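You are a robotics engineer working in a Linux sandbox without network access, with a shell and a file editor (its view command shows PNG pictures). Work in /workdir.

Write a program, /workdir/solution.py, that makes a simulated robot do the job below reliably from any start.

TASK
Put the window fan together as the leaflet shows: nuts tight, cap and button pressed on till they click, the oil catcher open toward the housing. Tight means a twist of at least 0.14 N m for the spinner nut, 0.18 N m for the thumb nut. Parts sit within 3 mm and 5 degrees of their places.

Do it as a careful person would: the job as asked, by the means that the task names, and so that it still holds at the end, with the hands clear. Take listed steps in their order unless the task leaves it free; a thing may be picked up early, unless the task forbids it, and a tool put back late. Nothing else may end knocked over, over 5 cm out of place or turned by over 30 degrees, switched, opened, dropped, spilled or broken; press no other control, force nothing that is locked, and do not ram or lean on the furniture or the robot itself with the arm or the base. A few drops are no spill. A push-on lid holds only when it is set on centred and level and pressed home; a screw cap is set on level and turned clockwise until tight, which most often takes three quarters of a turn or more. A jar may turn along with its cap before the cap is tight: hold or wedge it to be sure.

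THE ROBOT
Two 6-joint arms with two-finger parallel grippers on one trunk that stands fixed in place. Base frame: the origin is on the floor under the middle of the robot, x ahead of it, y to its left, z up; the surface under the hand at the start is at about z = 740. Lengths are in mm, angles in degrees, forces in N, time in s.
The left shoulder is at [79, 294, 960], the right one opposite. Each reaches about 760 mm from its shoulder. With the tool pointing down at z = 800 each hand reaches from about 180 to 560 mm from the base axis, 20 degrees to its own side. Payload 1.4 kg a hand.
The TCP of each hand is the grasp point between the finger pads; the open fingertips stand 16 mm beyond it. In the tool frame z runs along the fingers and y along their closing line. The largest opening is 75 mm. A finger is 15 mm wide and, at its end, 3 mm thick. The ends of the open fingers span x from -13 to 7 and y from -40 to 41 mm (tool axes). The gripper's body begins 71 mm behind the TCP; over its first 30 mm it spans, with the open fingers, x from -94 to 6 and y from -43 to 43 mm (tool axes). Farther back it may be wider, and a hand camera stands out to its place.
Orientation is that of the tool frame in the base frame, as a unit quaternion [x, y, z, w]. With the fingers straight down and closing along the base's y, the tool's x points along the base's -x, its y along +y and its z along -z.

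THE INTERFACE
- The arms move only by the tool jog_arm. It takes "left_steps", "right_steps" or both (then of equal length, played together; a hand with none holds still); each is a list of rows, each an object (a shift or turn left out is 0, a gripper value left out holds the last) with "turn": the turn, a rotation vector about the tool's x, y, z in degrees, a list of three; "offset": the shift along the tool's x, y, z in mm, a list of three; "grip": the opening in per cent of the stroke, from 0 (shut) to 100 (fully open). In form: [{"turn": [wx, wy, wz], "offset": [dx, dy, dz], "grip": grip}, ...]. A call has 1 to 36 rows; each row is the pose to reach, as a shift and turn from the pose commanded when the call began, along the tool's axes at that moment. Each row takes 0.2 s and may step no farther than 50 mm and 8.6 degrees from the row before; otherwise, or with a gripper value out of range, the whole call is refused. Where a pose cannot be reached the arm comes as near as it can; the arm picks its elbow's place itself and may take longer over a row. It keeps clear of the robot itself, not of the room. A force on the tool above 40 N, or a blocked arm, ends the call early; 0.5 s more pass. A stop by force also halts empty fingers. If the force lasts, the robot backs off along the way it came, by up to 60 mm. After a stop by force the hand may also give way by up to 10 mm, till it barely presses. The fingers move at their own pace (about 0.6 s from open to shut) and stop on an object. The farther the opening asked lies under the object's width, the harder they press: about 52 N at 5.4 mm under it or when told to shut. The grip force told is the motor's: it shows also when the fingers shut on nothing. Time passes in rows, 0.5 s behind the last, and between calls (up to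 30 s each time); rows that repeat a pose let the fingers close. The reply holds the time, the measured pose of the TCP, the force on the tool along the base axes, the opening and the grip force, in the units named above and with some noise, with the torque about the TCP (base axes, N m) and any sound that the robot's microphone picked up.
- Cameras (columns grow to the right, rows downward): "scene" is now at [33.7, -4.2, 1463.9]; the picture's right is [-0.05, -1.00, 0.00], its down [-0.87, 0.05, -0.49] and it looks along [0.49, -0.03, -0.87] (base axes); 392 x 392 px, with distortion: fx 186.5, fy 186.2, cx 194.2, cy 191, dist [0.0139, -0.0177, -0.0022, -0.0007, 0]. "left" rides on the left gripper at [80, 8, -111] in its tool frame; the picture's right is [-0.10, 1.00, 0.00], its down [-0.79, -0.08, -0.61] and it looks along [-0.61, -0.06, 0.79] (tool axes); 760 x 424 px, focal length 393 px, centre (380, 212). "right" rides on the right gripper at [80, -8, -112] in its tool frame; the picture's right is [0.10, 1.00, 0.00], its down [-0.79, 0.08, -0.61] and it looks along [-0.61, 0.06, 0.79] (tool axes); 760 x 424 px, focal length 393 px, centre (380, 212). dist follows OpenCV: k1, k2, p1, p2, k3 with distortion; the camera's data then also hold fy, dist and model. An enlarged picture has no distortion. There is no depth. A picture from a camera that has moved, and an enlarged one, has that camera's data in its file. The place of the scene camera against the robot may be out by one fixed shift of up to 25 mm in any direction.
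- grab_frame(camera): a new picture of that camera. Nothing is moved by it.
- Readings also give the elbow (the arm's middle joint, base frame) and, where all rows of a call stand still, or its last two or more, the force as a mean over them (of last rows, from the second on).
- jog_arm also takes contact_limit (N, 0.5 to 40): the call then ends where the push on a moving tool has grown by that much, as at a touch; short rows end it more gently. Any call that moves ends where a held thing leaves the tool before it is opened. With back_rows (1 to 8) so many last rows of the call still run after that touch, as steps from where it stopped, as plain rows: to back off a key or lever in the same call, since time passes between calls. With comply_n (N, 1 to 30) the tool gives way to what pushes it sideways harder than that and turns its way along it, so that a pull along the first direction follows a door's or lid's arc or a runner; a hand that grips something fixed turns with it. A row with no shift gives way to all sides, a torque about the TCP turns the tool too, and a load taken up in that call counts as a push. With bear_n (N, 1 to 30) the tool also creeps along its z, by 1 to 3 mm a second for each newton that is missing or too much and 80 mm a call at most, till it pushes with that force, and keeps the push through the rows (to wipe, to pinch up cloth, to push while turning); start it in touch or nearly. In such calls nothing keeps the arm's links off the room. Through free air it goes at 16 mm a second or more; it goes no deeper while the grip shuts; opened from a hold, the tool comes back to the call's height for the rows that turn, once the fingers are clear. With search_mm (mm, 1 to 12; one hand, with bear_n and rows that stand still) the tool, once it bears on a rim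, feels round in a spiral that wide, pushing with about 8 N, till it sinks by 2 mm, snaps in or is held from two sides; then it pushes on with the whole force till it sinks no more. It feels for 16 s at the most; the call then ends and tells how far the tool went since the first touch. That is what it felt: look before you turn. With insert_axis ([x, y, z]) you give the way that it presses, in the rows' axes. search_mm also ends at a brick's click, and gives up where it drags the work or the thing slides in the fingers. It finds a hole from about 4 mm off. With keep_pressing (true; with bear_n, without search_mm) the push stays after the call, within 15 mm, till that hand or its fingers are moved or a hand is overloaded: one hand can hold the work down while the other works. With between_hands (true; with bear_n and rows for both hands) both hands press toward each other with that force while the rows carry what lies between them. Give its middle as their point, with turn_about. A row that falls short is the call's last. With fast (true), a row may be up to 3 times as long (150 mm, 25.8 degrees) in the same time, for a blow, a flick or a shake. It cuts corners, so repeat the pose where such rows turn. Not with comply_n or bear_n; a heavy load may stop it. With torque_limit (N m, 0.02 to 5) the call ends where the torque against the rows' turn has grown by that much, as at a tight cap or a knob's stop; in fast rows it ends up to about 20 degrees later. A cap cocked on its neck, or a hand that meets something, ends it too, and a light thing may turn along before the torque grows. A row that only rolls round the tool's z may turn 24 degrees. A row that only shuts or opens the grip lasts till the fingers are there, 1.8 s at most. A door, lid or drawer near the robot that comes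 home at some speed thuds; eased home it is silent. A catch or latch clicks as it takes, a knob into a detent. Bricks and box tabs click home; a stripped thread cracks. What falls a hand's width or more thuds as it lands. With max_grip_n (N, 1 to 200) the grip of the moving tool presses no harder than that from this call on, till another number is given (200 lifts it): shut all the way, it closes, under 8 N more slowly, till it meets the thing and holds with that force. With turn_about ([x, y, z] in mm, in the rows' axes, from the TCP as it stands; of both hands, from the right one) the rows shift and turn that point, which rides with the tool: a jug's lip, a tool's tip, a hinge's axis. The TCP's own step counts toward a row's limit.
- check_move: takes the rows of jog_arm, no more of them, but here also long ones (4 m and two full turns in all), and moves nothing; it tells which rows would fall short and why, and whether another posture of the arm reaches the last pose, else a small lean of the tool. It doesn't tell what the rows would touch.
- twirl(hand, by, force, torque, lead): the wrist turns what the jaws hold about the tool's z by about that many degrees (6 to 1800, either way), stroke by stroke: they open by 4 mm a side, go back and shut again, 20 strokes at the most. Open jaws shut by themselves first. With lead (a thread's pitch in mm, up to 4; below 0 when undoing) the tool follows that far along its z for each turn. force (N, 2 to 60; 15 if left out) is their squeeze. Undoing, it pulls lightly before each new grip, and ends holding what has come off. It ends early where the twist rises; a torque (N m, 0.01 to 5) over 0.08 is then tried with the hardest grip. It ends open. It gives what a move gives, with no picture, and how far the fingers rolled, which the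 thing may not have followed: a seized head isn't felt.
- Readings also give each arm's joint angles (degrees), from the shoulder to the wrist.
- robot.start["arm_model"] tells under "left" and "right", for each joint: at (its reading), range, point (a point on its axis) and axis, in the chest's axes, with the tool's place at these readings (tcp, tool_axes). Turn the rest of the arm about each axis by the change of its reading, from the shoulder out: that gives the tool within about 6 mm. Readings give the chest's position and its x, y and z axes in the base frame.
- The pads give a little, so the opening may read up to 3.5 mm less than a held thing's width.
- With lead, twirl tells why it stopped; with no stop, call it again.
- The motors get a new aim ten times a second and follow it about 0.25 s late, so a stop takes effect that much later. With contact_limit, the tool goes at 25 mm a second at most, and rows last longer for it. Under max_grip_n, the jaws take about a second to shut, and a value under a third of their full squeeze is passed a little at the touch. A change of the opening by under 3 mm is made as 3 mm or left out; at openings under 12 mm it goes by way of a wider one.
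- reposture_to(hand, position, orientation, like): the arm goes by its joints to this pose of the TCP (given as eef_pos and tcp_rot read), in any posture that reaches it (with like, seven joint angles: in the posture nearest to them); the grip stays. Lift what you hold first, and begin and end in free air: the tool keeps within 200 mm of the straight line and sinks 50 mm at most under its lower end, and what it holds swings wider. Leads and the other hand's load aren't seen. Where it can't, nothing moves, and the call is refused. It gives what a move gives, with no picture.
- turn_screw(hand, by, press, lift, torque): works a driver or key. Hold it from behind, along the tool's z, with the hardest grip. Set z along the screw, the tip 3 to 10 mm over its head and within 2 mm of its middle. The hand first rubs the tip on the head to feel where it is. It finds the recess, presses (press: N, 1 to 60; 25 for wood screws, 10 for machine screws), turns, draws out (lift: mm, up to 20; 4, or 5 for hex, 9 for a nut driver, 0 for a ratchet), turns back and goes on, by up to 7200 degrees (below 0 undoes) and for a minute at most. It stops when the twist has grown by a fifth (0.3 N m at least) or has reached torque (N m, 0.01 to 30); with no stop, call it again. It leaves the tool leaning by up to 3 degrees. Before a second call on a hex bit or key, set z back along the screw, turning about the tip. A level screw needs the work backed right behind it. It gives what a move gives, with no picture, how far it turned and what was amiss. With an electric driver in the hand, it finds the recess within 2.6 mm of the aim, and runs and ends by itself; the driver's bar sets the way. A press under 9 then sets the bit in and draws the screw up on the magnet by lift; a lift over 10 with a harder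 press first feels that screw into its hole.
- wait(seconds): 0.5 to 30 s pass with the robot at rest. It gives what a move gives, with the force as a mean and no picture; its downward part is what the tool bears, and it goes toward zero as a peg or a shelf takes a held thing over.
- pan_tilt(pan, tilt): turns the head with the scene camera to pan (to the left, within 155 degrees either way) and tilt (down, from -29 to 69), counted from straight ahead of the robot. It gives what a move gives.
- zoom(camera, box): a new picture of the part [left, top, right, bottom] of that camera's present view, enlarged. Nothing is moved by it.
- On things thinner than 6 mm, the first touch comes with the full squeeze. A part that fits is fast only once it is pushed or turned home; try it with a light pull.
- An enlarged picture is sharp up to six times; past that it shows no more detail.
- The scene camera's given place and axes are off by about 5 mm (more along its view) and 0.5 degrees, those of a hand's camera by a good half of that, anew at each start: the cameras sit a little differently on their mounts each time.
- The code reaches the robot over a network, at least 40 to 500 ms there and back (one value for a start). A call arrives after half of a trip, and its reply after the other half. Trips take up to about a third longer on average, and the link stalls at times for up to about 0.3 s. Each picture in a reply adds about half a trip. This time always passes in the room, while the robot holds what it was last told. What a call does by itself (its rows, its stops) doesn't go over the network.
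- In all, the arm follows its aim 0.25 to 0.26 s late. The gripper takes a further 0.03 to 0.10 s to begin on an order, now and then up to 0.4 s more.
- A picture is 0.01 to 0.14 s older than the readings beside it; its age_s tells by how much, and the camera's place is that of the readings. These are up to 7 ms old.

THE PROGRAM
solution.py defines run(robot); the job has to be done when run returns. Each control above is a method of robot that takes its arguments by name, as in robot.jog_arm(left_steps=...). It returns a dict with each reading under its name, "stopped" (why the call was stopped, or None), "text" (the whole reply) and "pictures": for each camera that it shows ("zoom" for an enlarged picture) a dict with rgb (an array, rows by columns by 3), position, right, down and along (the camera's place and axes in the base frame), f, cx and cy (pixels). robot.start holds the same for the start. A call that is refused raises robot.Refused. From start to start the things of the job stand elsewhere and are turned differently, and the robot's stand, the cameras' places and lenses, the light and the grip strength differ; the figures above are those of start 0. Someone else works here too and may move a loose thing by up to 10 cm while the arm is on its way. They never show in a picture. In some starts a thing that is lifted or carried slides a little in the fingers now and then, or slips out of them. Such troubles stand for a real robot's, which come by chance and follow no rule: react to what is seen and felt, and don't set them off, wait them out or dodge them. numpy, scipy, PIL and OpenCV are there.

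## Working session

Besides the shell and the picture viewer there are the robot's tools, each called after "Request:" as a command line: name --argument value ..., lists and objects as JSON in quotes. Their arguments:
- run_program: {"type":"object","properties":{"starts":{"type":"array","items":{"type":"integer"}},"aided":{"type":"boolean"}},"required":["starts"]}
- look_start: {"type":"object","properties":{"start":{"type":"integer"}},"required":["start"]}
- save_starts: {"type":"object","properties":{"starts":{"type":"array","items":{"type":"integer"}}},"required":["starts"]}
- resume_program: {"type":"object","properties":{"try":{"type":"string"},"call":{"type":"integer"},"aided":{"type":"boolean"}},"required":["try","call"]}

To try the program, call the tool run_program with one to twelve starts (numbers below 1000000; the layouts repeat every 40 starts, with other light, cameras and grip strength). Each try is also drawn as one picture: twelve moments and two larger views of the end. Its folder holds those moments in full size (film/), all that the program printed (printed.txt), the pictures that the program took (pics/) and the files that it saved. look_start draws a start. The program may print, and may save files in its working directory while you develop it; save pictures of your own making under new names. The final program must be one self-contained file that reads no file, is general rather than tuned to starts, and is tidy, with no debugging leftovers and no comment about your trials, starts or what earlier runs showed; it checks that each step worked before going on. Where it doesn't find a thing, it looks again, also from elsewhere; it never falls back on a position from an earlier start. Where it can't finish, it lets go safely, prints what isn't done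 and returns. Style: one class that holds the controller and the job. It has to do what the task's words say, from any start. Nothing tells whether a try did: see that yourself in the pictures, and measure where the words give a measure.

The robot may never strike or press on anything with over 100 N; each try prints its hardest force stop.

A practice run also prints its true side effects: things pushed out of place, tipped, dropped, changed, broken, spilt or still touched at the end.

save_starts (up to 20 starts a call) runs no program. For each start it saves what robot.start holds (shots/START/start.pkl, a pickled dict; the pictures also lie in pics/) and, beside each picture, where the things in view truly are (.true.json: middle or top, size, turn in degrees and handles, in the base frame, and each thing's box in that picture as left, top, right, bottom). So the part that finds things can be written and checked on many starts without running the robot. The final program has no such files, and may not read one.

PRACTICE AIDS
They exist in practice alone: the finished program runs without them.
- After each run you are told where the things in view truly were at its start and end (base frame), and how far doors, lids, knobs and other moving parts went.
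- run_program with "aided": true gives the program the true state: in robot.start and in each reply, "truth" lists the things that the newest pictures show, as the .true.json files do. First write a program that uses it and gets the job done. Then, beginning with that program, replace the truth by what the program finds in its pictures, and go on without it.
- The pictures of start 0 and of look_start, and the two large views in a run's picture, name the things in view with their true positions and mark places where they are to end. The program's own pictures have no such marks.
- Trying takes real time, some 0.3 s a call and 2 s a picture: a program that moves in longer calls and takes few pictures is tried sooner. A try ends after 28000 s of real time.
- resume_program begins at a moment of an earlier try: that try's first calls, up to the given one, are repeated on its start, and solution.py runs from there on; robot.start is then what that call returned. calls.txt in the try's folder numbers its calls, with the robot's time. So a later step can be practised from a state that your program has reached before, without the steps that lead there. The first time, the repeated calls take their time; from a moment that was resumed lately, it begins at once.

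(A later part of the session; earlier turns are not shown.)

```bash
cd /workdir && wc runs/010_start5/dbg.txt && grep -v -E '^[0-9]+   (spot|sight|errors)' runs/010_start5/dbg.txt | cut -c1-190 | head -150
```

```text
  767 10065 51451 runs/010_start5/dbg.txt
15 found housing 0.53 [ 562. -120.1 804.5] tilt 0 dir -150 yaw -91.5 | err [-6. 9.9 5.5] tilt 0 yaw -91.0
18 scene [0.86 0.77] [0. 0. 13.6 -0.32 0.88 0. ] 0.87 [ 556.2 -124.9 804.5] tilt 0 dir 179 yaw -91.3 | err [0. 0. 5.5] tilt 0 yaw -91.0
18 found fan guard 0.39 [ 606.5 -405.4 779.9] tilt 2 dir -31 yaw 89.7 | err [ 0. -0.3 -0.1] tilt 0 yaw -90.0
18 found grease ring 0.50 [682.9 214.5 775.4] tilt 0 dir -66 yaw 0.5 | err [-0.2 1.7 -0.6] tilt 0 yaw 165.0
18 found fan wheel 0.57 [431.7 93.5 765.4] tilt 1 dir 162 yaw 0.0 | err [-1.1 -0.9 0.4] tilt 0 yaw 0.0
18 found oil catcher 0.62 [402.3 271.5 774.9] tilt 90 dir 135 yaw 54.8 | err [-1. 1. -0.1] tilt 0 yaw 45.0
18 found guard cap 0.98 [ 435.6 -389.5 755.7] tilt 0 dir -80 yaw -0.0 | err [ 1. -1.8 -0.3] tilt 0 yaw -60.0
18 found spinner nut 0.57 [ 468.8 -276.8 758.3] tilt 29 dir 108 yaw 120.2 | err [-0. -2.2 -0.7] tilt 30 yaw -103.0
18 found thumb nut 0.73 [ 341.3 -437.8 748.1] tilt 0 dir 6 yaw -0.0 | err [ 0.9 -2.5 0.1] tilt 0 yaw 89.0
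18 found thumb nut 0.64 [ 502.7 -550.7 758. ] tilt 0 dir -79 yaw 0.0 | err [ 1.6 -2. 0. ] tilt 0 yaw -75.0
18 found red washer 0.76 [669.2 40.8 752.6] tilt 0 dir 180 yaw 0.0 | err [ 6.6 1. -7.4] tilt 0 yaw -90.0
18 found speed button 0.42 [ 347.2 -320.3 749.8] tilt 0 dir -62 yaw 0.0 | err [ 0.5 -2. -0.2] tilt 0 yaw -90.0
18 found brass spacer 0.59 [265. 55.8 746. ] tilt 0 dir -172 yaw 0.0 | err [-0.7 -1. -0. ] tilt 0 yaw 39.0
19 mount left [0.1 -4.9 0.33 0.16 -0.13 0.17] 1.00
34 mount right [-0.35 -1.41 -0.93 0.1 -0.05 -0.2 ] 1.00
53 hook right 1.78 [18.01 64.83 49.84 56.94 0.45 14.92] 16
58   shove 8.38 7.74 [-0.22 -0.35 -0.43 -1.82 -0.11 -0.35]
59   shove 14.95 9.76 [-0.28 -0.36 -1.17 -1.2 -0.1 0.03]
60   shove 24.57 11.31 [-0.23 -0.93 -0.96 -0.36 0.01 0.2 ]
61   shove 35.48 12.68 [-0.25 -1.18 -1. 0.19 -0.07 -0.13]
62   shove 50.86 13.37 [-0.28 -1.34 -0.96 1.31 -0.3 -0.26]
63   shove 67.32 13.90 [-0.19 -1.74 -0.7 1.45 -0.3 0.05]
64   shove 82.55 14.62 [-0.19 -1.69 -1.13 1.78 -0.29 0.04]
65   shove 97.86 15.32 [-0.3 -1.95 -1.07 1.92 -0.52 -0.26]
66   shove 113.50 15.97 [-0.35 -2.15 -1.01 2.03 -0.76 -0.18]
67   shove 128.51 16.72 [-0.39 -2.22 -1.19 2.17 -1.02 -0.21]
68   shove 141.78 17.73 [-0.23 -2.4 -1.29 2.11 -0.46 0.12]
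69   shove 155.77 18.63 [-0.38 -2.68 -1.09 2.11 -0.92 0.02]
70   shove 168.60 19.71 [-0.35 -2.61 -1.53 2.47 -0.94 0.16]
71   shove 183.93 20.41 [-0.26 -2.84 -1.41 2.95 -1.1 0.27]
72 TEXT ["right hand out of reach, approached as far as the arm can: row 4 (row 4: the arm would meet the robot's body; short by 7.0 mm and 0.0 degrees)"]
72   shove 195.06 21.74 [-0.75 -1.82 -3.24 4.38 -1.53 -0.3 ]
73 TEXT ["right hand out of reach, approached as far as the arm can: row 1 (row 1: the arm would meet the robot's body; short by 5.0 mm and 1.0 degrees)"]
73   shove 194.94 22.00 [-1.62 -0.23 -5.72 5.09 -1.61 -1.17]
74   shove 195.04 22.00 [-1.6 -0.26 -5.67 5.08 -1.61 -1.15]
75   shove 195.04 22.00 [-1.61 -0.25 -5.7 5.08 -1.61 -1.16]
76   shove 195.04 22.00 [-1.61 -0.25 -5.7 5.08 -1.61 -1.16]
77   shove 195.04 22.00 [-1.61 -0.25 -5.7 5.08 -1.61 -1.16]
78   shove 195.04 22.00 [-1.61 -0.25 -5.7 5.08 -1.61 -1.16]
79   shove 195.04 22.00 [-1.61 -0.25 -5.7 5.08 -1.61 -1.16]
80   shove 195.04 22.00 [-1.61 -0.25 -5.7 5.08 -1.61 -1.16]
81   shove 195.04 22.00 [-1.61 -0.25 -5.7 5.08 -1.61 -1.16]
82   shove 195.04 22.00 [-1.61 -0.25 -5.7 5.08 -1.61 -1.16]
83   shove 195.14 22.00 [-1.6 -0.26 -5.67 5.08 -1.61 -1.15]
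84   shove 195.14 22.00 [-1.61 -0.25 -5.7 5.08 -1.61 -1.16]
85   shove 195.14 22.00 [-1.61 -0.25 -5.7 5.08 -1.61 -1.16]
86   shove 195.14 22.00 [-1.61 -0.25 -5.7 5.08 -1.61 -1.16]
87   shove 195.14 22.00 [-1.61 -0.25 -5.7 5.08 -1.61 -1.16]
88   shove 195.10 22.00 [-1.61 -0.25 -5.69 5.06 -1.61 -1.16]
89   shove 195.10 22.00 [-1.61 -0.25 -5.68 5.06 -1.61 -1.16]
90   shove 195.10 22.00 [-1.61 -0.25 -5.68 5.06 -1.61 -1.16]
91   shove 195.07 22.00 [-1.59 -0.25 -5.69 5.06 -1.61 -1.14]
92   shove 195.07 22.00 [-1.59 -0.26 -5.69 5.06 -1.61 -1.14]
98 watch 0.90 [ 376.9 -129.9 804.5] tilt 0 dir 172 yaw -93.1 | err [-0.3 -1.4 5.5] tilt 0 yaw -93.0
119 plan brass spacer 2.71 direct 2.71 pick 1.24 place 1.41 True
119   way right [0. 0. 10.] 0 [51.37 47.19 90.56 43.2 -2.32 72.07] [30.68 38.11 101.15 41.96 -2.29 -85.49]
122   options 0/-21:75,0.98 180/158:80,0.97 89/-99:7,0.48 93/88:-0,0.34 88/54:-0,0.35 86/174:-1,0.32 93/-6:-2,0.28 92/-127:-2,0.35
122 inspect brass spacer 0.98 [264.5 56. 746.6] tilt 0 dir -21 yaw 0.0 | err [-1.2 -0.9 0.6] tilt 0 yaw 39.0
127   settle 4 11.67
132   settle 4 8.01
133 gripped brass spacer 0.00 [-1.04 7.81 -14.81 -0.78 0. -0.11]
148 found brass spacer 0.58 [265. 55.9 745.9] tilt 180 dir 5 yaw 180.0 | err [-0.7 -0.9 -0.1] tilt 0 yaw 39.0
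148 plan brass spacer inf direct inf pick inf place 1.41 True
148 plan brass spacer inf direct inf pick inf place 1.41 True
148 plan grease ring 6.80 direct 6.80 pick 3.48 place 1.51 True
148   way left [0. -78.1 51. ] 35 [-10.75 67.42 43.57 43.15 18.52 31.04] [-58.91 46.59 78.88 21.47 0.26 0.86]
151   options 0/-89:102,0.87
151 inspect grease ring 0.87 [684.2 213.4 776.5] tilt 0 dir -89 yaw 0.5 | err [1. 0.7 0.5] tilt 0 yaw 165.0
152   settle 0 1.21
153   settle 0 0.39
154 gripped grease ring 2.00 [-1.14 0.31 -1.28 -0.29 0.02 -0.05]
156 held grease ring 0.73 [-0.07 -0.53 0.33 0.19 0.78 -0.04] 2.00
160 seat grease ring housing 0.87 146.75 [0.15 0.24 0.11 -0.01 0.03 0.02] held 0.72 [0.12 -0.33 0.55 0.18 0.05 -0.02]
162 seat grease ring housing 0.86 147.99 [-0.02 0.57 0.19 -0.02 -0.01 0.09] held 0.73 [0.04 0.04 -0.27 0.02 0.1 -0.1 ]
164   settle 1 0.30
165   lower 16.65 13.09 [0.02 -0.2 13.45 0.09 -0.28 -0.22]
166   lower 2.65 2.24 [0.41 -0.45 2.64 -0.12 -0.48 -0.22]
167   lower -6.76 0.13 [2.76 -1.94 0.77 -0.55 -1.06 -0.08]
172 DONE grease ring [ 397.9 -131. 795. ] tilt 0 dir 172 yaw -93.1 | err [-1.3 -0.5 -1. ] tilt 0 yaw 152.0 t 362.30
172 plan fan wheel 4.30 direct 4.30 pick 1.64 place 1.54 True
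172   way right [0. 0. 27.] -5 [50.8 71.03 38.85 69.05 3.69 -108.58] [15.29 34.54 100.91 45.95 -7.16 89.12]
177 TEXT ['right hand out of reach, approached as far as the arm can: row 10 (row 10: joint 4 at its end (1 is at the shoulder); short by 22.0 mm and 5.0 degrees)']
178 TEXT ['right hand out of reach, approached as far as the arm can: row 1 (row 1: joint 4 at its end (1 is at the shoulder); short by 13.0 mm and 2.0 degrees)']
179   options 1/162:0,0.00
179 inspect fan wheel 0.00 [431.7 93.5 765.4] tilt 1 dir 162 yaw 0.0 | err [-1.1 -0.9 0.4] tilt 0 yaw 0.0
180 TEXT ['right hand out of reach, approached as far as the arm can: row 1 (row 1: joint 4 at its end (1 is at the shoulder); short by 20.0 mm and 3.0 degrees)']
182 TEXT ['right hand out of reach, approached as far as the arm can: row 3 (row 3: joint 4 at its end (1 is at the shoulder); short by 16.0 mm and 5.0 degrees)']
190 found fan wheel 0.57 [431.6 93.6 765.4] tilt 1 dir 172 yaw 0.0 | err [-1.2 -0.8 0.4] tilt 0 yaw 0.0
190 plan fan wheel 4.33 direct 4.33 pick 1.64 place 1.54 True
190   way right [0. 0. 27.] -5 [50.76 70.6 39.7 68.44 3.52 -108.62] [15.29 34.54 100.91 45.95 -7.16 89.12]
193 TEXT ["right hand out of reach, approached as far as the arm can: row 6 (row 6: the arm would meet the robot's body; short by 11.0 mm and 2.0 degrees)"]
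194   options 1/172:0,0.00
194 inspect fan wheel 0.00 [431.6 93.6 765.4] tilt 1 dir 172 yaw 0.0 | err [-1.2 -0.8 0.4] tilt 0 yaw 0.0
197 TEXT ['right hand out of reach, approached as far as the arm can: row 1 (row 1: joint 4 at its end (1 is at the shoulder); short by 9.0 mm and 2.0 degrees)']
205 found fan wheel 0.57 [431.6 93.6 765.3] tilt 1 dir 173 yaw 0.0 | err [-1.2 -0.8 0.3] tilt 0 yaw 0.0
205 plan fan wheel 4.33 direct 4.33 pick 1.64 place 1.54 True
205   way right [0. 0. 27.] -5 [50.74 70.62 39.66 68.47 3.48 -108.63] [15.29 34.54 100.91 45.95 -7.16 89.12]
207 TEXT ["right hand out of reach, approached as far as the arm can: row 20 (row 20: the arm would meet the robot's body; short by 12.0 mm and 2.0 degrees)"]
208 TEXT ["right hand out of reach, approached as far as the arm can: row 1 (row 1: the arm would meet the robot's body; short by 24.0 mm and 5.0 degrees)"]
209   options 1/173:0,0.00
209 inspect fan wheel 0.00 [431.6 93.6 765.3] tilt 1 dir 173 yaw 0.0 | err [-1.2 -0.8 0.3] tilt 0 yaw 0.0
209 plan red washer 12.14 direct 12.14 pick 6.89 place 1.15 True
209   way left [0. 0. 9.] 50 [-24.34 76.48 44.13 11.47 -5.46 -5.57] [-51.07 42.2 97.68 -7.93 -0.54 -1.51]
210 TEXT ["right hand out of reach, approached as far as the arm can: row 1 (row 1: the arm would meet the robot's body; short by 35.0 mm and 3.0 degrees)"]
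212 TEXT ['right hand out of reach, approached as far as the arm can: row 5 (row 5: joint 4 at its end (1 is at the shoulder); short by 10.0 mm and 2.0 degrees)']
215   options 0/-32:59,0.96 180/140:60,0.94 0/-63:9,0.40 180/173:6,0.40 98/179:0,0.35 83/-2:-0,0.35 80/-26:-1,0.33 100/152:-4,0.32
215 inspect red washer 0.96 [663.2 41. 760. ] tilt 0 dir -32 yaw 0.0 | err [ 0.6 1.2 -0. ] tilt 0 yaw -90.0
218   settle 2 1.06
219   settle 0 0.36
220 gripped red washer 24.50 [-0.41 0.17 -0.94 -0.38 -0.23 0.1 ]
222 held red washer 0.97 [0.29 -0.18 -0.07 -0.2 -0.21 0.25] 24.50
226 seat red washer housing 0.89 285.88 [-0.57 0.2 0.34 0.02 0.18 -0.12] held 0.95 [-0.19 -0.02 0.32 0.1 0.04 -0.12]
229 seat red washer housing 0.88 286.05 [-0.52 0.05 0.28 0.02 0.16 -0.01] held 0.94 [-0.02 -0. 0.02 -0.05 -0.06 0.06]
234   settle 4 1.25
235   lower 16.79 15.19 [-0.46 -0.5 15.19 -0.04 -0.02 -0.15]
236   lower 12.79 11.54 [-0.27 0.02 11.54 0.16 0.04 0.02]
237   lower -0.50 6.04 [0.93 -0.18 6.04 0.15 -0.17 0.14]
238   lower -2.96 5.95 [0.92 -0.32 5.95 0.11 -0.18 0.11]
239   wiggle 2 5.73
240   lower -3.27 5.80 [0.33 -2.36 5.8 -0.37 -0.14 -0.33]
241   wiggle 4 5.73
242   lower -3.27 5.78 [1.35 0.46 5.79 -0.43 0.02 0.24]
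243   wiggle 6 -7.88
248 DONE red washer [ 397.9 -131. 808.5] tilt 0 dir 172 yaw -93.1 | err [-0.3 -1.5 40.5] tilt 0 yaw -124.0 t 500.60
248 plan spinner nut 6.89 direct 6.89 pick 1.94 place 2.45 True
248   way right [0. 0. 13.] -15 [1.48 45.48 90.74 41.75 11.06 73.2 ] [14.35 48.35 74.91 68.2 -13.26 47.15]
253 TEXT ["right hand out of reach, approached as far as the arm can: row 5 (row 5: the arm would meet the robot's body; short by 25.0 mm and 0.0 degrees)"]
254   options 0/0:0,0.00 180/0:0,0.00 25/0:0,0.00 45/0:0,0.00 90/0:0,0.00 25/30:0,0.00 45/30:0,0.00 90/30:0,0.00
254 inspect spinner nut 0.00 [ 468.8 -276.8 758.3] tilt 29 dir 108 yaw 120.2 | err [-0. -2.2 -0.7] tilt 30 yaw -103.0
255 TEXT ["right hand out of reach, approached as far as the arm can: row 3 (row 3: the arm would meet the robot's body; short by 31.0 mm and 5.0 degrees)"]
264 found spinner nut 0.20 [863.2 486.6 755.7] tilt 90 dir 119 yaw 119.7 | err [392.4 762.3 -3.3] tilt 30 yaw -103.0
264 plan spinner nut inf direct inf pick inf place 2.45 True
264 plan spinner nut inf direct inf pick inf place 2.45 True
264 plan fan guard 5.60 direct 5.60 pick 2.99 place 1.65 True
264   way right [0. 0. 51.] 25 [-12.11 67.5 40.38 50.14 -2.95 -0.79] [27.37 19.73 109.22 32.96 13.88 38.55]
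265 TEXT ['stops so far: 1', 'stopped in row 20 (right hand): the arm was blocked (hand on something outside); the commanded pose is now the measured one']
265 STOPPED stopped in row 20 (right hand): the arm was blocked (hand on something outside); the commanded pose is now the measured one
266   options 2/50:25,0.85
266 inspect fan guard 0.85 [ 602.3 -403.3 779.6] tilt 2 dir 50 yaw 85.2 | err [-4.2 1.7 -0.4] tilt 0 yaw -90.0
267 TEXT ['stops so far: 2, the hardest at 40 N', 'stopped in row 7 (right hand): the force on the tool passed its limit at 40 N (the readings are from after the stop); the commanded pose is
267 STOPPED stopped in row 7 (right hand): the force on the tool passed its limit at 40 N (the readings are from after the stop); the commanded pose is now the measured one
268 TEXT ['stops so far: 2, the hardest at 40 N']
269 TEXT ['stops so far: 2, the hardest at 40 N']
270 TEXT ['stops so far: 2, the hardest at 40 N']
271 TEXT ['stops so far: 2, the hardest at 40 N']
272 TEXT ['stops so far: 2, the hardest at 40 N']
273 TEXT ['stops so far: 2, the hardest at 40 N']
273   settle 4 16.97
274 TEXT ['stops so far: 2, the hardest at 40 N']
275 TEXT ['stops so far: 2, the hardest at 40 N']
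```

View /workdir/runs/010_start5/film.png

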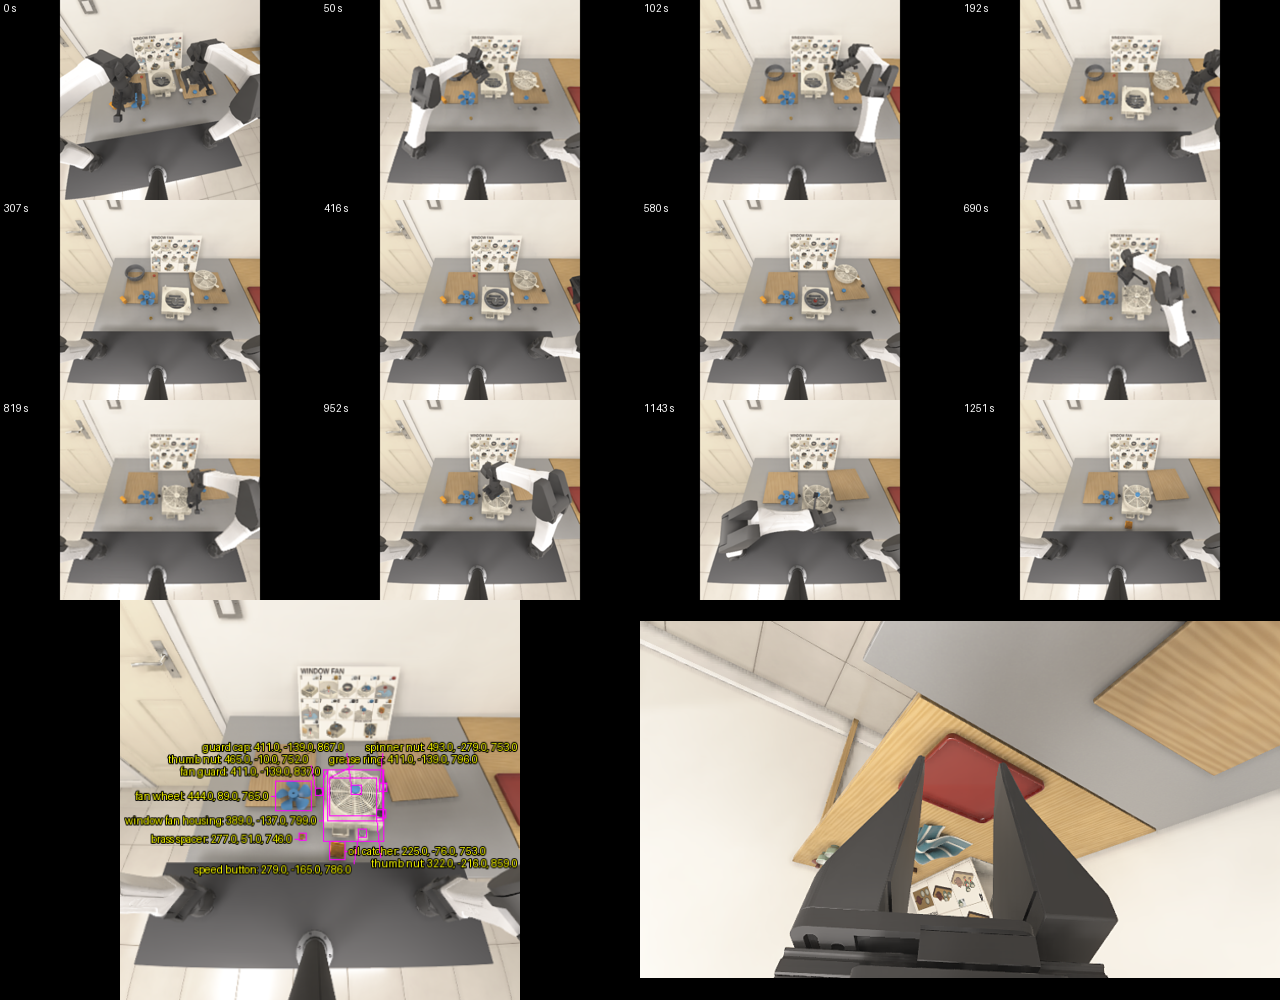

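```bash
cd /workdir && grep -v -E '^[0-9]+   (spot|sight|errors)' runs/010_start5/dbg.txt | grep -v "TEXT \['stops so far: 2, the hardest at 40 N'\]" | sed "s/'stops so far: 2, the hardest at 40 N', //" | awk '$1>275' | cut -c1-170 | awk '$2!="turn" || NR%2==0' | head -230
```

```text
278   settle 4 8.86
279 gripped fan guard 0.00 [17.9 -2.41 23.52 0.45 1.71 -0.05]
293 found fan guard 0.43 [ 679.2 -431.8 779.5] tilt 2 dir -24 yaw 94.2 | err [ 0.8 -0.6 -0.5] tilt 0 yaw -85.0
293 plan fan guard 9.19 direct 9.19 pick 4.60 place 1.65 True
293   way right [0. 0. 51.] 45 [-12.41 67.7 47.95 22.55 0.66 3.19] [36.01 15.12 122.13 17.33 35.36 50.81]
296   options 3/-3:85,0.69
296 inspect fan guard 0.69 [ 679.2 -432.3 778.1] tilt 3 dir -3 yaw 92.9 | err [-0.3 -1. -1.9] tilt 0 yaw -85.0
301   settle 4 3.76
305   settle 3 1.45
306 gripped fan guard 39.10 [0.65 1.19 2.16 -0.26 -0.38 0.1 ]
308 held fan guard 0.60 [1.19 0.19 0.94 0.82 0.73 0.29] 39.10
313 seat fan guard housing 0.77 19.39 [-0.77 1.23 -0.3 -0.03 0.04 0.44] held 0.59 [0.09 -0.04 -0. -0.38 0.29 -0.18]
315 seat fan guard housing 0.70 13.53 [1.16 -0.98 -0.05 -0.02 0.03 0.13] held 0.59 [-0.05 0.04 0.07 0.03 -0.03 -0.06]
320   settle 4 2.59
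321   lower -0.50 -1.84 [-2.16 -1.3 -1.85 0.04 0.6 -0.57]
326 DONE fan guard [ 397.9 -131. 835. ] tilt 0 dir 172 yaw -93.1 | err [-0.3 0.5 -2. ] tilt 0 yaw -92.0 t 637.10
326 plan thumb nut 5.91 direct 5.91 pick 1.08 place 3.80 True
326   way right [0. 0. 9.] 15 [-26.93 29.65 122.29 23.28 -15.45 -65.49] [27.87 53.28 53.68 61. -9.33 -27.39]
329   options 90/-30:-21,0.00 90/150:-22,0.00 90/-60:-26,0.00 90/120:-26,0.00 90/-150:-26,0.00 90/-90:-26,0.00 0/0:-28,0.00 90/30:-34,0.00
329 inspect thumb nut 0.00 [ 341.3 -437.8 748.1] tilt 0 dir 6 yaw -0.0 | err [ 26.9 134.5 0.1] tilt 0 yaw 88.0
339 found thumb nut 0.65 [ 549.7 -557.1 758.1] tilt 0 dir -68 yaw -0.0 | err [ 1.6 -1.2 0.1] tilt 0 yaw -70.0
339 plan thumb nut 7.10 direct 7.10 pick 2.47 place 3.80 True
339   way right [0. 0. 9.] 20 [-28.08 74.99 34.23 52.18 -0.91 2.43] [26.99 47.42 64.83 51.36 -11.88 -27.58]
342   options 0/72:56,0.95 180/-70:37,0.68 93/155:8,0.43 84/-25:8,0.43 4/13:-0,0.39 4/18:-1,0.39 43/151:-3,0.30 37/155:-9,0.24
342 inspect thumb nut 0.95 [ 549.1 -557.6 759.7] tilt 0 dir 72 yaw -0.0 | err [ 1. -1.7 1.7] tilt 0 yaw -70.0
346   settle 3 1.29
351   settle 4 2.16
352 gripped thumb nut 25.80 [-0.02 0.21 2.63 0.01 -0.16 -0.06]
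354 held thumb nut 0.77 [-0.16 0.07 1.38 -0.34 0.05 0.17] 25.80
359 seat thumb nut housing 0.28 100.88 [-1.6 -4.29 -0.27 -0.01 0.05 0.52] held 0.87 [-0.19 0.03 0.28 0.07 0. -0.03]
362 seat thumb nut housing 0.30 87.75 [0.03 -1.58 0.03 -0.04 -0.07 0.3 ] held 0.90 [-0.03 -0.01 0.05 -0. -0.05 0. ]
367   settle 4 10.70
367 range -110 50
368   turn 15 h 9.77 T -0.34 [0. 0.51 -0.19 0.21 -3.28 -0.52] 25.80
370   turn 45 h 9.14 T -0.32 [-0.08 0.64 -0.22 -1.77 -3.37 -0.98] 25.80
372   turn 75 h 8.75 T 0.10 [-0.48 0.96 -0.9 -2.94 -3.02 -1.24] 25.80
374   turn 105 h 0.62 T 0.71 [-1.38 0.72 -1.32 -4.36 -0.23 -1.66] 25.80
379 DONE thumb nut [485.3 -52.7 853. ] tilt 0 dir 172 yaw -93.1 | err [ 31.9 -47.9 101. ] tilt 43 yaw -31.0 t 718.10
379 plan thumb nut 4.18 direct 4.18 pick 1.73 place 2.38 True
379   way right [0. 0. 9.] 0 [-25.21 68.37 47.55 65.46 -1.8 -104.5 ] [12.85 15.83 114.62 50.86 -2.14 26.68]
383   options 23/-5:-20,0.14 36/94:-20,0.11 25/-151:-20,0.13 20/-28:-21,0.12 24/-166:-22,0.11 24/-91:-24,0.07 91/-85:-25,0.06 0/67:-29,0.01
383 inspect thumb nut 0.14 [ 502.7 -550.7 758. ] tilt 0 dir -79 yaw 0.0 | err [188.6 22. 10. ] tilt 0 yaw 88.0
393 found thumb nut 0.62 [ 315.3 -575.3 748.1] tilt 0 dir 141 yaw 0.0 | err [ 1.2 -3. 0.1] tilt 0 yaw 88.0
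393 plan thumb nut 3.59 direct 3.59 pick 1.13 place 2.38 True
393   way right [0. 0. 9.] 0 [-40.61 43.75 97.87 39.67 -1.62 -69.9 ] [12.85 15.83 114.62 50.86 -2.14 26.68]
396   options 0/116:51,0.88 180/-43:20,0.50 88/-150:4,0.40 85/-131:-1,0.33 81/-178:-4,0.28 109/7:-6,0.26 91/32:-7,0.27 96/53:-12,0.25
396 inspect thumb nut 0.88 [ 315.2 -576.2 750.2] tilt 0 dir 116 yaw 0.0 | err [ 1.1 -3.9 2.2] tilt 0 yaw 88.0
401   settle 4 1.18
402   settle 0 1.30
403 gripped thumb nut 25.80 [0.14 -2.75 0.34 0.2 -0.06 0.09]
405 held thumb nut 0.69 [0.38 0.04 -0.48 -0.62 0.35 0. ] 25.80
410 seat thumb nut housing 0.88 147.37 [1.61 -2.45 -0.32 -0.08 -0.01 2.19] held 0.93 [-0.37 0.04 0.55 0.16 0.2 -0. ]
413 seat thumb nut housing 0.87 116.60 [2.28 -1.81 -0.2 -0.1 -0.12 2. ] held 0.90 [0.1 0.01 -0.16 -0.11 0.07 0. ]
415   settle 1 0.64
416   lower 8.88 7.36 [0.75 -0.01 7.35 0.04 -0.09 -0.04]
416 range -80 150
417   turn 15 h 6.79 T 0.20 [-0.03 0.27 0.53 -0.64 0.03 0.91] 25.80
419   turn 45 h 6.84 T 0.01 [-0.12 0.84 0.08 -0.14 -0.13 0.81] 25.80
421   turn 75 h 6.87 T -0.04 [-0.18 0.75 0.2 -0.31 -0.22 0.36] 25.80
429   turn 105 h 0.64 T 0.02 [-0.26 0.6 0.3 -0.57 -0.21 -0.11] 25.80
431   turn 135 h 0.36 T 0.23 [-0.52 0.59 0.25 -0.61 -0.44 0.82] 25.80
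433   turn 165 h 0.26 T 0.21 [-0.3 0.77 0.08 -0.2 -0.4 0.51] 25.80
435   turn 195 h 0.03 T 0.17 [-0.35 0.73 0.1 -0.11 -0.44 0.52] 25.80
437   turn 225 h -0.17 T 0.09 [-0.15 0.67 0.21 -0.21 -0.34 0.52] 25.50
439   turn 255 h -0.12 T -0.04 [-0.09 1.05 -0.12 0.18 -0.39 0.6 ] 25.50
441   turn 285 h -0.29 T 0.04 [-0.01 0.73 0.23 -0.22 -0.41 0.75] 25.50
443   turn 315 h -0.43 T -0.18 [-0.03 1.06 -0.13 -0.06 -0.33 0.39] 25.50
451   turn 345 h -3.56 T 0.14 [0.68 0.29 -0.03 0.52 -3.4 0.32] 25.50
453   turn 375 h -3.76 T 0.22 [0.28 0.43 -0.3 -1.04 -3.47 0.65] 25.50
455   turn 405 h -4.25 T 0.22 [0.14 0.58 -0.53 -2.1 -2.55 0.54] 25.50
457   turn 435 h -4.21 T 0.12 [-0.2 0.63 -0.44 -2.94 -1.18 0.23] 25.50
459   turn 465 h -4.44 T 0.11 [-0.52 0.45 -0.28 -3.01 0.18 0.31] 25.50
461   turn 495 h -4.74 T 0.10 [-0.9 0.51 -0.17 -2.34 1.61 0.33] 25.50
463   turn 525 h -4.69 T 0.96 [-1.12 0.49 -0.22 -0.98 3.22 6.12] 25.50
468 DONE thumb nut [ 310.5 -209.4 853. ] tilt 0 dir 172 yaw -93.1 | err [ 1.5 -0.1 -6. ] tilt 0 yaw -89.0 t 873.10
468 plan guard cap 4.41 direct 4.41 pick 1.40 place 2.53 True
468   way right [0. 0. 10.] 0 [-8.16 43.68 95.35 42.35 -1.94 -77.45] [30.57 27.51 94.34 59.37 -2.29 -95.6 ]
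471   options 86/5:37,0.71 94/-175:3,0.33 86/-86:-9,0.21 90/94:-11,0.18 89/-74:-12,0.18 0/177:-12,0.19 85/113:-16,0.14 180/11:-18,0.12
471 inspect guard cap 0.71 [ 423.6 -384.3 766.9] tilt 86 dir 5 yaw -45.1 | err [-81. -1.7 10.9] tilt 0 yaw 33.0
471 plan guard cap 16.15 direct inf pick 1.72 place 2.53 False
471   way right [0. 0. 8.] 85 [-13.78 49.15 83.28 51.02 -6.14 -18.82] [55.27 44.9 94.29 46.74 -3.38 10.9 ]
473   options 76/5:-7,0.26 87/-93:-7,0.22 92/119:-9,0.10 88/-179:-11,0.18 90/96:-11,0.18 89/-164:-12,0.15 0/178:-15,0.14 180/31:-20,0.12
473 inspect guard cap 0.26 [ 423.6 -384.3 766.9] tilt 86 dir 5 yaw -45.1 | err [-81. -1.7 10.9] tilt 0 yaw 33.0
483 found guard cap 0.98 [ 505.6 -384.4 755.7] tilt 0 dir -73 yaw 0.0 | err [ 1. -1.6 -0.3] tilt 0 yaw 33.0
483 plan guard cap 4.54 direct 4.54 pick 1.54 place 2.53 True
483   way right [0. 0. 10.] 0 [-6.34 56.26 71.32 53.82 -2.05 -85.63] [30.57 27.51 94.34 59.37 -2.29 -95.6 ]
486   options 1/54:51,0.96 179/-70:50,0.81 82/-72:-2,0.31 95/90:-2,0.34 98/66:-4,0.32 100/110:-4,0.31 84/-5:-5,0.23 83/-146:-7,0.27
486 inspect guard cap 0.96 [ 505.8 -384.1 753.7] tilt 1 dir 54 yaw -0.0 | err [ 1.3 -1.3 -2.3] tilt 0 yaw 33.0
489   settle 2 1.15
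492   settle 2 1.21
493 gripped guard cap 32.60 [0.26 -1.1 0.82 0.24 0.39 0.11]
495 held guard cap 0.90 [-1.02 0.13 -0.1 -0.78 0.1 -0.08] 32.60
499 seat guard cap housing 0.60 143.39 [-0.19 -1.94 0.64 -0.01 0.13 -0.52] held 0.93 [-0.2 0.09 0.96 0.79 -3.4 0.03]
502 seat guard cap housing 0.49 123.88 [1.65 -1.5 -0.85 0.1 0.04 -0.06] held 0.88 [0.03 0.08 -0.07 0.55 0.39 0.01]
506   settle 3 0.63
507 TEXT ['heard: snap', 'stops so far: 2, the hardest at 40 N']
507   press 6 [-0.76 0.68 -3.35 0.09 -0.08 -0.17]
508   press 12 [-0.98 1.1 -4.45 0.09 -0.08 -0.12]
509   press 18 [-1.91 1.33 -5.56 0.15 0.13 -0.16]
510   press 23 [-4.58 2.06 -10.75 0.34 0.86 -0.16]
511   press 27 [-4.84 2.12 -11.53 0.37 1.01 -0.16]
512   press 31 [-5.03 2.16 -12.05 0.38 1.02 -0.16]
518 DONE guard cap [ 397.9 -131. 865.5] tilt 0 dir 172 yaw -93.1 | err [-0.3 1.5 -1.5] tilt 0 yaw 80.0 t 951.50
518 plan oil catcher 6.01 direct 6.01 pick 1.21 place 3.39 True
518   way left [11. 0. 13.] -110 [-15.44 55.46 73.89 69.76 -14.15 25.33] [-71.15 41.96 98.42 33.43 -20.9 111.01]
523   options 89/135:52,0.87 91/-44:30,0.87 180/-112:7,0.46 92/148:2,0.41 90/-32:1,0.40 89/123:-0,0.41 90/-57:-1,0.40 0/-74:-14,0.22
523 inspect oil catcher 0.87 [402.5 271.8 774.9] tilt 89 dir 135 yaw -166.0 | err [-0.8 1.3 -0.1] tilt 0 yaw 45.0
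528   settle 4 2.58
533   settle 4 2.15
534 gripped oil catcher 49.60 [-3.69 -1.24 6.38 0.03 -0.03 0.21]
536 held oil catcher 0.89 [0.43 -0.51 -1.05 -0.38 -0.17 -0.27] 49.60
541 seat oil catcher housing 0.94 207.10 [0.9 -0.83 0.88 -0.13 0.1 -0.66] held 0.92 [-1.24 0.13 4.26 0.57 -3.56 0.32]
544 seat oil catcher housing 0.91 202.27 [0.41 -1.28 1.19 -0.08 0.05 -0.71] held 0.94 [-0.43 -0.07 0.25 0.63 -0.88 0.54]
545   settle 0 0.65
546 TEXT ["left hand out of reach, approached as far as the arm can: row 5 (row 5: the arm would meet the robot's body; short by 3.0 mm and 0.0 degrees)", 'stops so far: 
546   lower 19.67 21.24 [-21.19 0.13 0.07 0.1 -0.26 -0.31]
547 TEXT ["left hand out of reach, approached as far as the arm can: row 3 (row 3: the arm would meet the robot's body; short by 4.0 mm and 0.0 degrees)", 'stops so far: 
547   lower 15.67 21.14 [-21.09 0.22 0.03 0.1 -0.26 -0.31]
548 TEXT ["left hand out of reach, approached as far as the arm can: row 3 (row 3: the arm would meet the robot's body; short by 4.0 mm and 0.0 degrees)", 'stops so far: 
548   lower 11.67 21.07 [-21.01 0.31 -0.02 0.12 -0.27 -0.33]
549   wiggle 2 21.17
550   lower 10.07 21.38 [-21.3 0.38 0.33 0.2 -0.46 0.42]
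551   wiggle 4 23.17
552   lower 10.38 22.65 [-22.69 0.66 -0.01 0.11 0.2 0.16]
553   wiggle 6 25.61
554   lower 11.65 22.04 [-22.05 1.39 -0.66 0. 0.06 0.37]
555   lower 7.65 21.72 [-21.7 0.17 -0.18 0.05 -0.09 0.02]
556 TEXT ["left hand out of reach, approached as far as the arm can: row 5 (row 5: the arm would meet the robot's body; short by 4.0 mm and 2.0 degrees)", 'stops so far: 
556   wiggle 8 26.08
557 TEXT ["left hand out of reach, approached as far as the arm can: row 1 (row 1: the arm would meet the robot's body; short by 6.0 mm and 1.0 degrees)", 'stops so far: 
557   lower 10.72 26.60 [-26.47 2.32 -1.43 1.64 -0.63 -0.66]
560 seat oil catcher housing 0.93 231.25 [1.04 -1.12 1.52 -0.15 0.13 -0.56] held 0.74 [1.83 0.13 -0.71 0.96 -3.89 0.08]
563 seat oil catcher housing 0.84 199.60 [0.37 -1.39 1.04 -0.1 -0.06 -0.73] held 0.74 [-3.48 -0.14 6.4 0.17 0.02 -0.02]
568   settle 4 7.96
569   lower 37.02 48.91 [-48.9 5.04 -2.67 0.15 -0.13 0.33]
570   wiggle 2 53.81
571   lower 37.91 50.47 [-50.68 5.11 -3.54 -0.26 1.1 -0.09]
572   lower 33.91 47.72 [-47.89 5.18 -3.13 0.03 0.84 -0.14]
573   lower 29.91 43.64 [-43.77 6.07 -2.47 -0.04 0.64 0.26]
574   lower 25.91 39.84 [-39.88 6.64 -1.76 -0.06 0.17 0.32]
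575   lower 21.91 38.53 [-38.53 6.71 -1.55 -0.07 -0.08 0.37]
576   lower 17.91 38.27 [-38.22 6.97 -1.42 -0.04 -0.42 0.64]
577   wiggle 4 43.75
578   lower 27.27 42.40 [-42.47 7.62 -1.32 -0.3 0.31 0.29]
579   lower 23.27 38.78 [-38.86 7.22 -2.51 -0.14 0.36 0.44]
580   lower 19.27 38.60 [-38.65 6.86 -2.49 -0.09 0.18 0.44]
581   wiggle 6 43.83
582   lower 27.60 43.53 [-43.58 7.8 -2.15 -0.2 0.16 0.78]
583   wiggle 8 48.81
584   lower 32.53 47.73 [-47.79 6.11 -3.42 -0.04 0.24 0.23]
585   lower 28.53 42.88 [-42.97 7.93 -4.12 0.21 0.37 0.74]
586   lower 24.53 40.02 [-40.08 6.18 -3.45 0.24 0.23 0.39]
587   lower 20.53 38.75 [-38.79 5.97 -3.27 0.24 0.16 0.28]
588   lower 16.53 38.69 [-38.69 5.52 -2.6 0.2 -0.1 0.06]
591 seat oil catcher housing 0.87 204.28 [0.33 -1.81 1.23 -0.11 -0.14 -0.74] held 0.99 [-6.81 0.05 12.51 -1.22 -0.02 -0.5 ]
594 seat oil catcher housing 0.85 199.33 [-0.24 -1.38 0.83 -0.1 -0.29 -0.29] held 0.99 [-0.01 -0.02 0.03 -0.37 0.01 -0.22]
599   settle 4 8.45
600   lower 39.41 52.09 [-52.15 9.26 -2.22 -0.13 0.14 0.9 ]
601   wiggle 2 61.14
602   lower 41.09 59.65 [-59.65 6.18 -2.17 0.56 -0.13 0.45]
603   lower 37.09 55.28 [-55.3 6.07 -2.53 0.53 -0.07 0.57]
604   lower 33.09 50.45 [-50.47 6.87 -2.78 0.42 -0.01 0.68]
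605   lower 29.09 46.84 [-46.87 7.18 -2.87 0.37 -0.01 0.65]
606   lower 25.09 42.97 [-42.99 7.23 -2.83 0.1 -0.03 0.46]
607   lower 21.09 39.03 [-39.05 6.57 -2.58 0.08 -0.02 0.46]
608   lower 17.09 35.21 [-35.23 6.61 -2.57 -0. -0.02 0.43]
609   lower 13.09 30.20 [-30.23 6.85 -2.64 -0. -0.02 0.43]
610   lower 9.09 26.22 [-26.24 7.32 -2.79 -0. -0.02 0.42]
611   lower 5.09 23.91 [-23.92 6.91 -2.65 -0. -0.06 0.28]
612   lower 1.09 23.81 [-23.82 6.91 -2.65 -0. -0.06 0.28]
613   wiggle 4 29.44
614   lower 12.81 29.32 [-29.54 9.16 -0.9 -0.51 1.13 0.39]
615   wiggle 6 37.95
616   lower 18.32 37.09 [-37.21 5.84 -1.81 -0.38 0.57 -0.06]
617   wiggle 8 47.80
618   lower 26.09 45.67 [-45.74 5.89 -1.75 0.09 0.3 -0.03]
619   lower 22.09 39.65 [-39.78 7.34 -3.39 0.03 0.58 0.64]
620   lower 18.09 34.81 [-34.98 8.54 -3.8 0.01 0.75 1.12]
621   lower 14.09 34.32 [-34.39 3.44 -1.98 0.03 0.33 -0.06]
621 FAILED oil catcher
626 DONE oil catcher [280.8 -84.6 773. ] tilt 90 dir -3 yaw -93.1 | err [ 67.5 -14.4 20. ] tilt 90 yaw -100.0 t 1142.60
626 plan speed button 3.98 direct 3.98 pick 1.09 place 2.73 True
626   way right [0. 0. 11.] 0 [-12.05 32.01 119.35 30.2 -2.12 48.66] [40.41 13.8 136.16 31.2 -2.36 -85.76]
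629 TEXT ['left hand out of reach, approached as far as the arm can: row 15 (row 15: joint 4 at its end (1 is at the shoulder); short by 6.0 mm and 2.0 degrees)', 'stops 
632   options 93/38:-8,0.32 94/-149:-12,0.20 100/85:-15,0.14 86/129:-20,0.12 94/-51:-20,0.12 180/-149:-20,0.12 88/140:-24,0.06 0/31:-28,0.09
632 inspect speed button 0.32 [ 347.2 -320.3 749.8] tilt 0 dir -62 yaw 0.0 | err [11.5 18. -0.2] tilt 0 yaw -132.0
642 found speed button 0.50 [ 336.5 -340.2 749.9] tilt 0 dir -29 yaw 0.0 | err [ 0.9 -1.9 -0.1] tilt 0 yaw -132.0
642 plan speed button 3.98 direct 3.98 pick 1.09 place 2.73 True
642   way right [0. 0. 11.] 0 [-12.37 32.92 117.65 30.93 -1.94 18.34] [40.41 13.8 136.16 31.2 -2.36 -85.76]
645   options 0/166:57,0.93 180/91:39,0.81 91/-31:0,0.39 95/149:-4,0.33 93/-2:-4,0.34 94/-57:-6,0.31 93/-95:-6,0.33 93/27:-8,0.30
645 inspect speed button 0.93 [ 337. -340.4 750.4] tilt 0 dir 166 yaw 0.0 | err [ 1.4 -2.1 0.4] tilt 0 yaw -132.0
649   settle 3 1.36
650   settle 0 0.58
651 gripped speed button 23.50 [-1.04 0.81 4.47 -0.04 -0.01 -0.03]
653 held speed button 0.93 [0.09 0.09 0.14 0.31 0.12 0.04] 23.50
659 seat speed button housing 0.79 122.21 [0.67 -1.63 0.17 0.05 0.25 -0.89] held 0.79 [-0.17 -0.02 0.33 0.01 0.01 -0. ]
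662 seat speed button housing 0.72 80.16 [0.03 -1.2 0.03 0.01 0.25 -0.66] held 0.74 [0.19 -0.01 -0.27 0.02 0.16 -0. ]
667   settle 4 1.37
668   lower 8.05 11.85 [0.25 -1.29 11.85 -0.13 0.2 0.24]
669   lower 4.05 11.57 [0.28 -1.23 11.58 0.01 0.14 0.24]
670 TEXT ['heard: snap', 'stops so far: 2, the hardest at 40 N']
670   wiggle 2 1.17
671   press 6 [-0.76 0.64 0.44 0.2 0.07 -0.42]
672   press 12 [-0.25 1.47 -0.03 0.33 0. -0.42]
673   press 18 [1.78 5.39 -3.41 1.11 -0.37 -0.39]
674   press 23 [1.98 5.76 -3.89 1.24 -0.44 -0.26]
675 TEXT ['stops so far: 3, the hardest at 40 N', 'stopped in row 4 (right hand): the force on the tool passed its limit at 40 N (the readings are from after the stop); t
675 STOPPED stopped in row 4 (right hand): the force on the tool passed its limit at 40 N (the readings are from after the stop); the commanded pose is now the measured o
675   press 27 [-0.51 1.68 0.86 0.63 0.36 -0.16]
676 TEXT ["right hand out of reach, approached as far as the arm can: row 4 (row 4: the arm would meet the robot's body; short by 8.0 mm and 2.0 degrees)", 'stops so far:
676   press 31 [3.02 5.02 -3.74 0.8 -1.07 0.36]
677 TEXT ['stops so far: 3, the hardest at 40 N']
678 TEXT ['stops so far: 3, the hardest at 40 N']
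679 TEXT ['stops so far: 3, the hardest at 40 N']
680 TEXT ['stops so far: 3, the hardest at 40 N']
682 DONE speed button [ 267.2 -159. 785. ] tilt 0 dir 172 yaw -93.1 | err [ 0. 0.2 -1. ] tilt 0 yaw 23.0 t 1239.00
683 TEXT ['stops so far: 3, the hardest at 40 N']
684 TEXT ['stops so far: 3, the hardest at 40 N']
685 TEXT ['stops so far: 3, the hardest at 40 N']
686 watch 0.87 [ 376.9 -132.2 804.5] tilt 0 dir 171 yaw -93.6 | err [-0.3 -0.8 5.5] tilt 0 yaw -94.0
```

```bash
cd /workdir && cat dev/lib.py tools/replay.py tools/mont.py; ls runs/010_start5 | grep -v '^o' ; ls runs/010_start5/o* | wc -l; ls runs/010_start5/pics | wc -l; du -sh runs/010_start5; head -5 runs/010_start5/calls.txt | cut -c1-200; python - <<'E'
import os,glob
fs=sorted(glob.glob('runs/010_start5/o*.jpg'))
t0=os.path.getmtime(fs[0])
print([(os.path.basename(f)[1:-4],round(os.path.getmtime(f)-t0)) for f in fs])
E
```

```text
import sys,json,glob,pickle,os,time
for _f in sorted(glob.glob('/workdir/src/*.py')):
    if os.path.basename(_f)[0] in 'abcd': exec(compile(open(_f).read(),_f,'exec'))
from PIL import Image
np.set_printoptions(precision=2,suppress=True,linewidth=200)
def loadpic(f):
    j=json.load(open(f[:-4]+'.json')); j['rgb']=np.array(Image.open(f).convert('RGB')); return j
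def truepose(t):
    T=pose(t['centre'])@turn(z=t['yaw'])
    if 'housing' in t['name']: T[2,3]=740; return T@shift(y=21)
    return T@shift(z=-t['size'][2]/2)
# replay.py rundir [stop call] : runs ./solution.py (or SOL=) on the logged replies; debug goes to tmp/rp
import sys,pickle,os,cv2,numpy as np
class End(BaseException): pass
def entries(run):
    with open(run+'/log.pkl','rb') as f:
        while True:
            try: yield pickle.load(f)
            except (EOFError,pickle.UnpicklingError): return
def unpack(r):
    for v in r['pictures'].values(): v['rgb']=cv2.imdecode(np.frombuffer(v['rgb'],np.uint8),1)
    return r
def replay(run,stop=10**9,sol=None,show=True):
    g={}; sol=sol or os.environ.get('SOL','/workdir/solution.py'); exec(compile(open(sol).read(),sol,'exec'),g); G=g['G']; G.replay=True; G.show=show; G.dir='/workdir/tmp/rp'; os.system('rm -rf /workdir/tmp/rp; mkdir -p /workdir/tmp/rp'); it=entries(run)
    class R:
        class Refused(Exception): pass
        start=unpack(next(it)[2])
        def __getattr__(s,name):
            def f(**kw):
                G.n+=1; e=next(it,None)
                if e is None or e[0]!=name or G.n>stop: print('replay ends at',G.n,name,e and e[0]); raise End()
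                if isinstance(e[2],str): raise s.Refused(e[2])
                g['_note'](e[2]); return unpack(e[2])
            return f
    g['_note'](R.start)
    try: g['run'](R())
    except End: pass
    return g
if __name__=='__main__': replay(sys.argv[1],*map(int,sys.argv[2:]))
import sys
from PIL import Image
# mont.py out cols scale files...
out,cols,sc=sys.argv[1],int(sys.argv[2]),float(sys.argv[3])
ims=[Image.open(f).convert('RGB') for f in sys.argv[4:]]
ims=[i.resize((int(i.width*sc),int(i.height*sc)),Image.LANCZOS) for i in ims]
w=max(i.width for i in ims);h=max(i.height for i in ims)
rows=(len(ims)+cols-1)//cols
M=Image.new('RGB',(w*cols,h*rows))
for k,i in enumerate(ims): M.paste(i,((k%cols)*w,(k//cols)*h))
M.save(out)
calls.txt
dbg.txt
film
film.png
log.pkl
pics
printed.txt
solution.py
92
372
124M	runs/010_start5
1 1.3 s pan_tilt
2 1.4 s grab_frame
3 6.3 s jog_arm
4 10.9 s jog_arm
5 12.3 s jog_arm
[('0016_flat', 0), ('0017_flat', 1), ('0018_flat', 2), ('0023_cal', 16), ('0025_cal', 18), ('0028_cal', 22), ('0030_cal', 25), ('0033_cal', 29), ('0040_cal', 40), ('0043_cal', 44), ('0047_cal', 51), ('0050_cal', 57), ('0053_cal', 61), ('0098_flat', 121), ('0102_cal', 128), ('0105_cal', 135), ('0107_cal', 138), ('0113_cal', 150), ('0116_cal', 156), ('0119_cal', 162), ('0122_inspect', 169), ('0151_inspect', 211), ('0156_held', 219), ('0160_seat0', 228), ('0162_seat0', 230), ('0171_done', 248), ('0179_inspect', 261), ('0194_inspect', 278), ('0209_inspect', 295), ('0215_inspect', 308), ('0222_held', 316), ('0226_seat0', 324), ('0226_seat1', 324), ('0229_seat0', 327), ('0229_seat1', 327), ('0247_done', 372), ('0254_inspect', 383), ('0266_inspect', 403), ('0296_inspect', 476), ('0308_held', 505), ('0313_seat0', 520), ('0315_seat0', 525), ('0325_done', 552), ('0329_inspect',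 559), ('0342_inspect', 573), ('0354_held', 589), ('0359_seat0', 603), ('0359_seat1', 603), ('0362_seat0', 612), ('0362_seat1', 612), ('0378_done', 689), ('0383_inspect', 697), ('0396_inspect', 710), ('0405_held', 719), ('0410_seat0', 727), ('0410_seat1', 727), ('0413_seat0', 730), ('0413_seat1', 730), ('0467_done', 931), ('0471_inspect', 937), ('0473_inspect', 944), ('0486_inspect', 957), ('0495_held', 970), ('0499_seat0', 979), ('0499_seat1', 979), ('0502_seat0', 982), ('0502_seat1', 982), ('0517_done', 1036), ('0523_inspect', 1046), ('0536_held', 1058), ('0541_seat0', 1069), ('0541_seat1', 1069), ('0544_seat0', 1073), ('0544_seat1', 1073), ('0560_seat0', 1130), ('0560_seat1', 1130), ('0563_seat0', 1133), ('0563_seat1', 1133), ('0591_seat0', 1202), ('0591_seat1', 1202), ('0594_seat0', 1205), ('0594_seat1', 1205), ('0625_done', 1268), ('0632_inspect', 1279), ('0645_inspect', 1292), ('0653_held', 1301), ('0659_seat0', 1320), ('0659_seat1', 1320), ('0662_seat0', 1325), ('0662_seat1', 1325), ('0681_done', 1400), ('0686_flat', 1406)]
```

```bash
cd /workdir/runs/010_start5 && python ../../tools/mont.py ../../tmp/m.png 2 1 o0308_held.jpg o0315_seat0.jpg o0325_done.jpg o0359_seat0.jpg o0362_seat1.jpg o0413_seat1.jpg
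```

```text
(no output)
```

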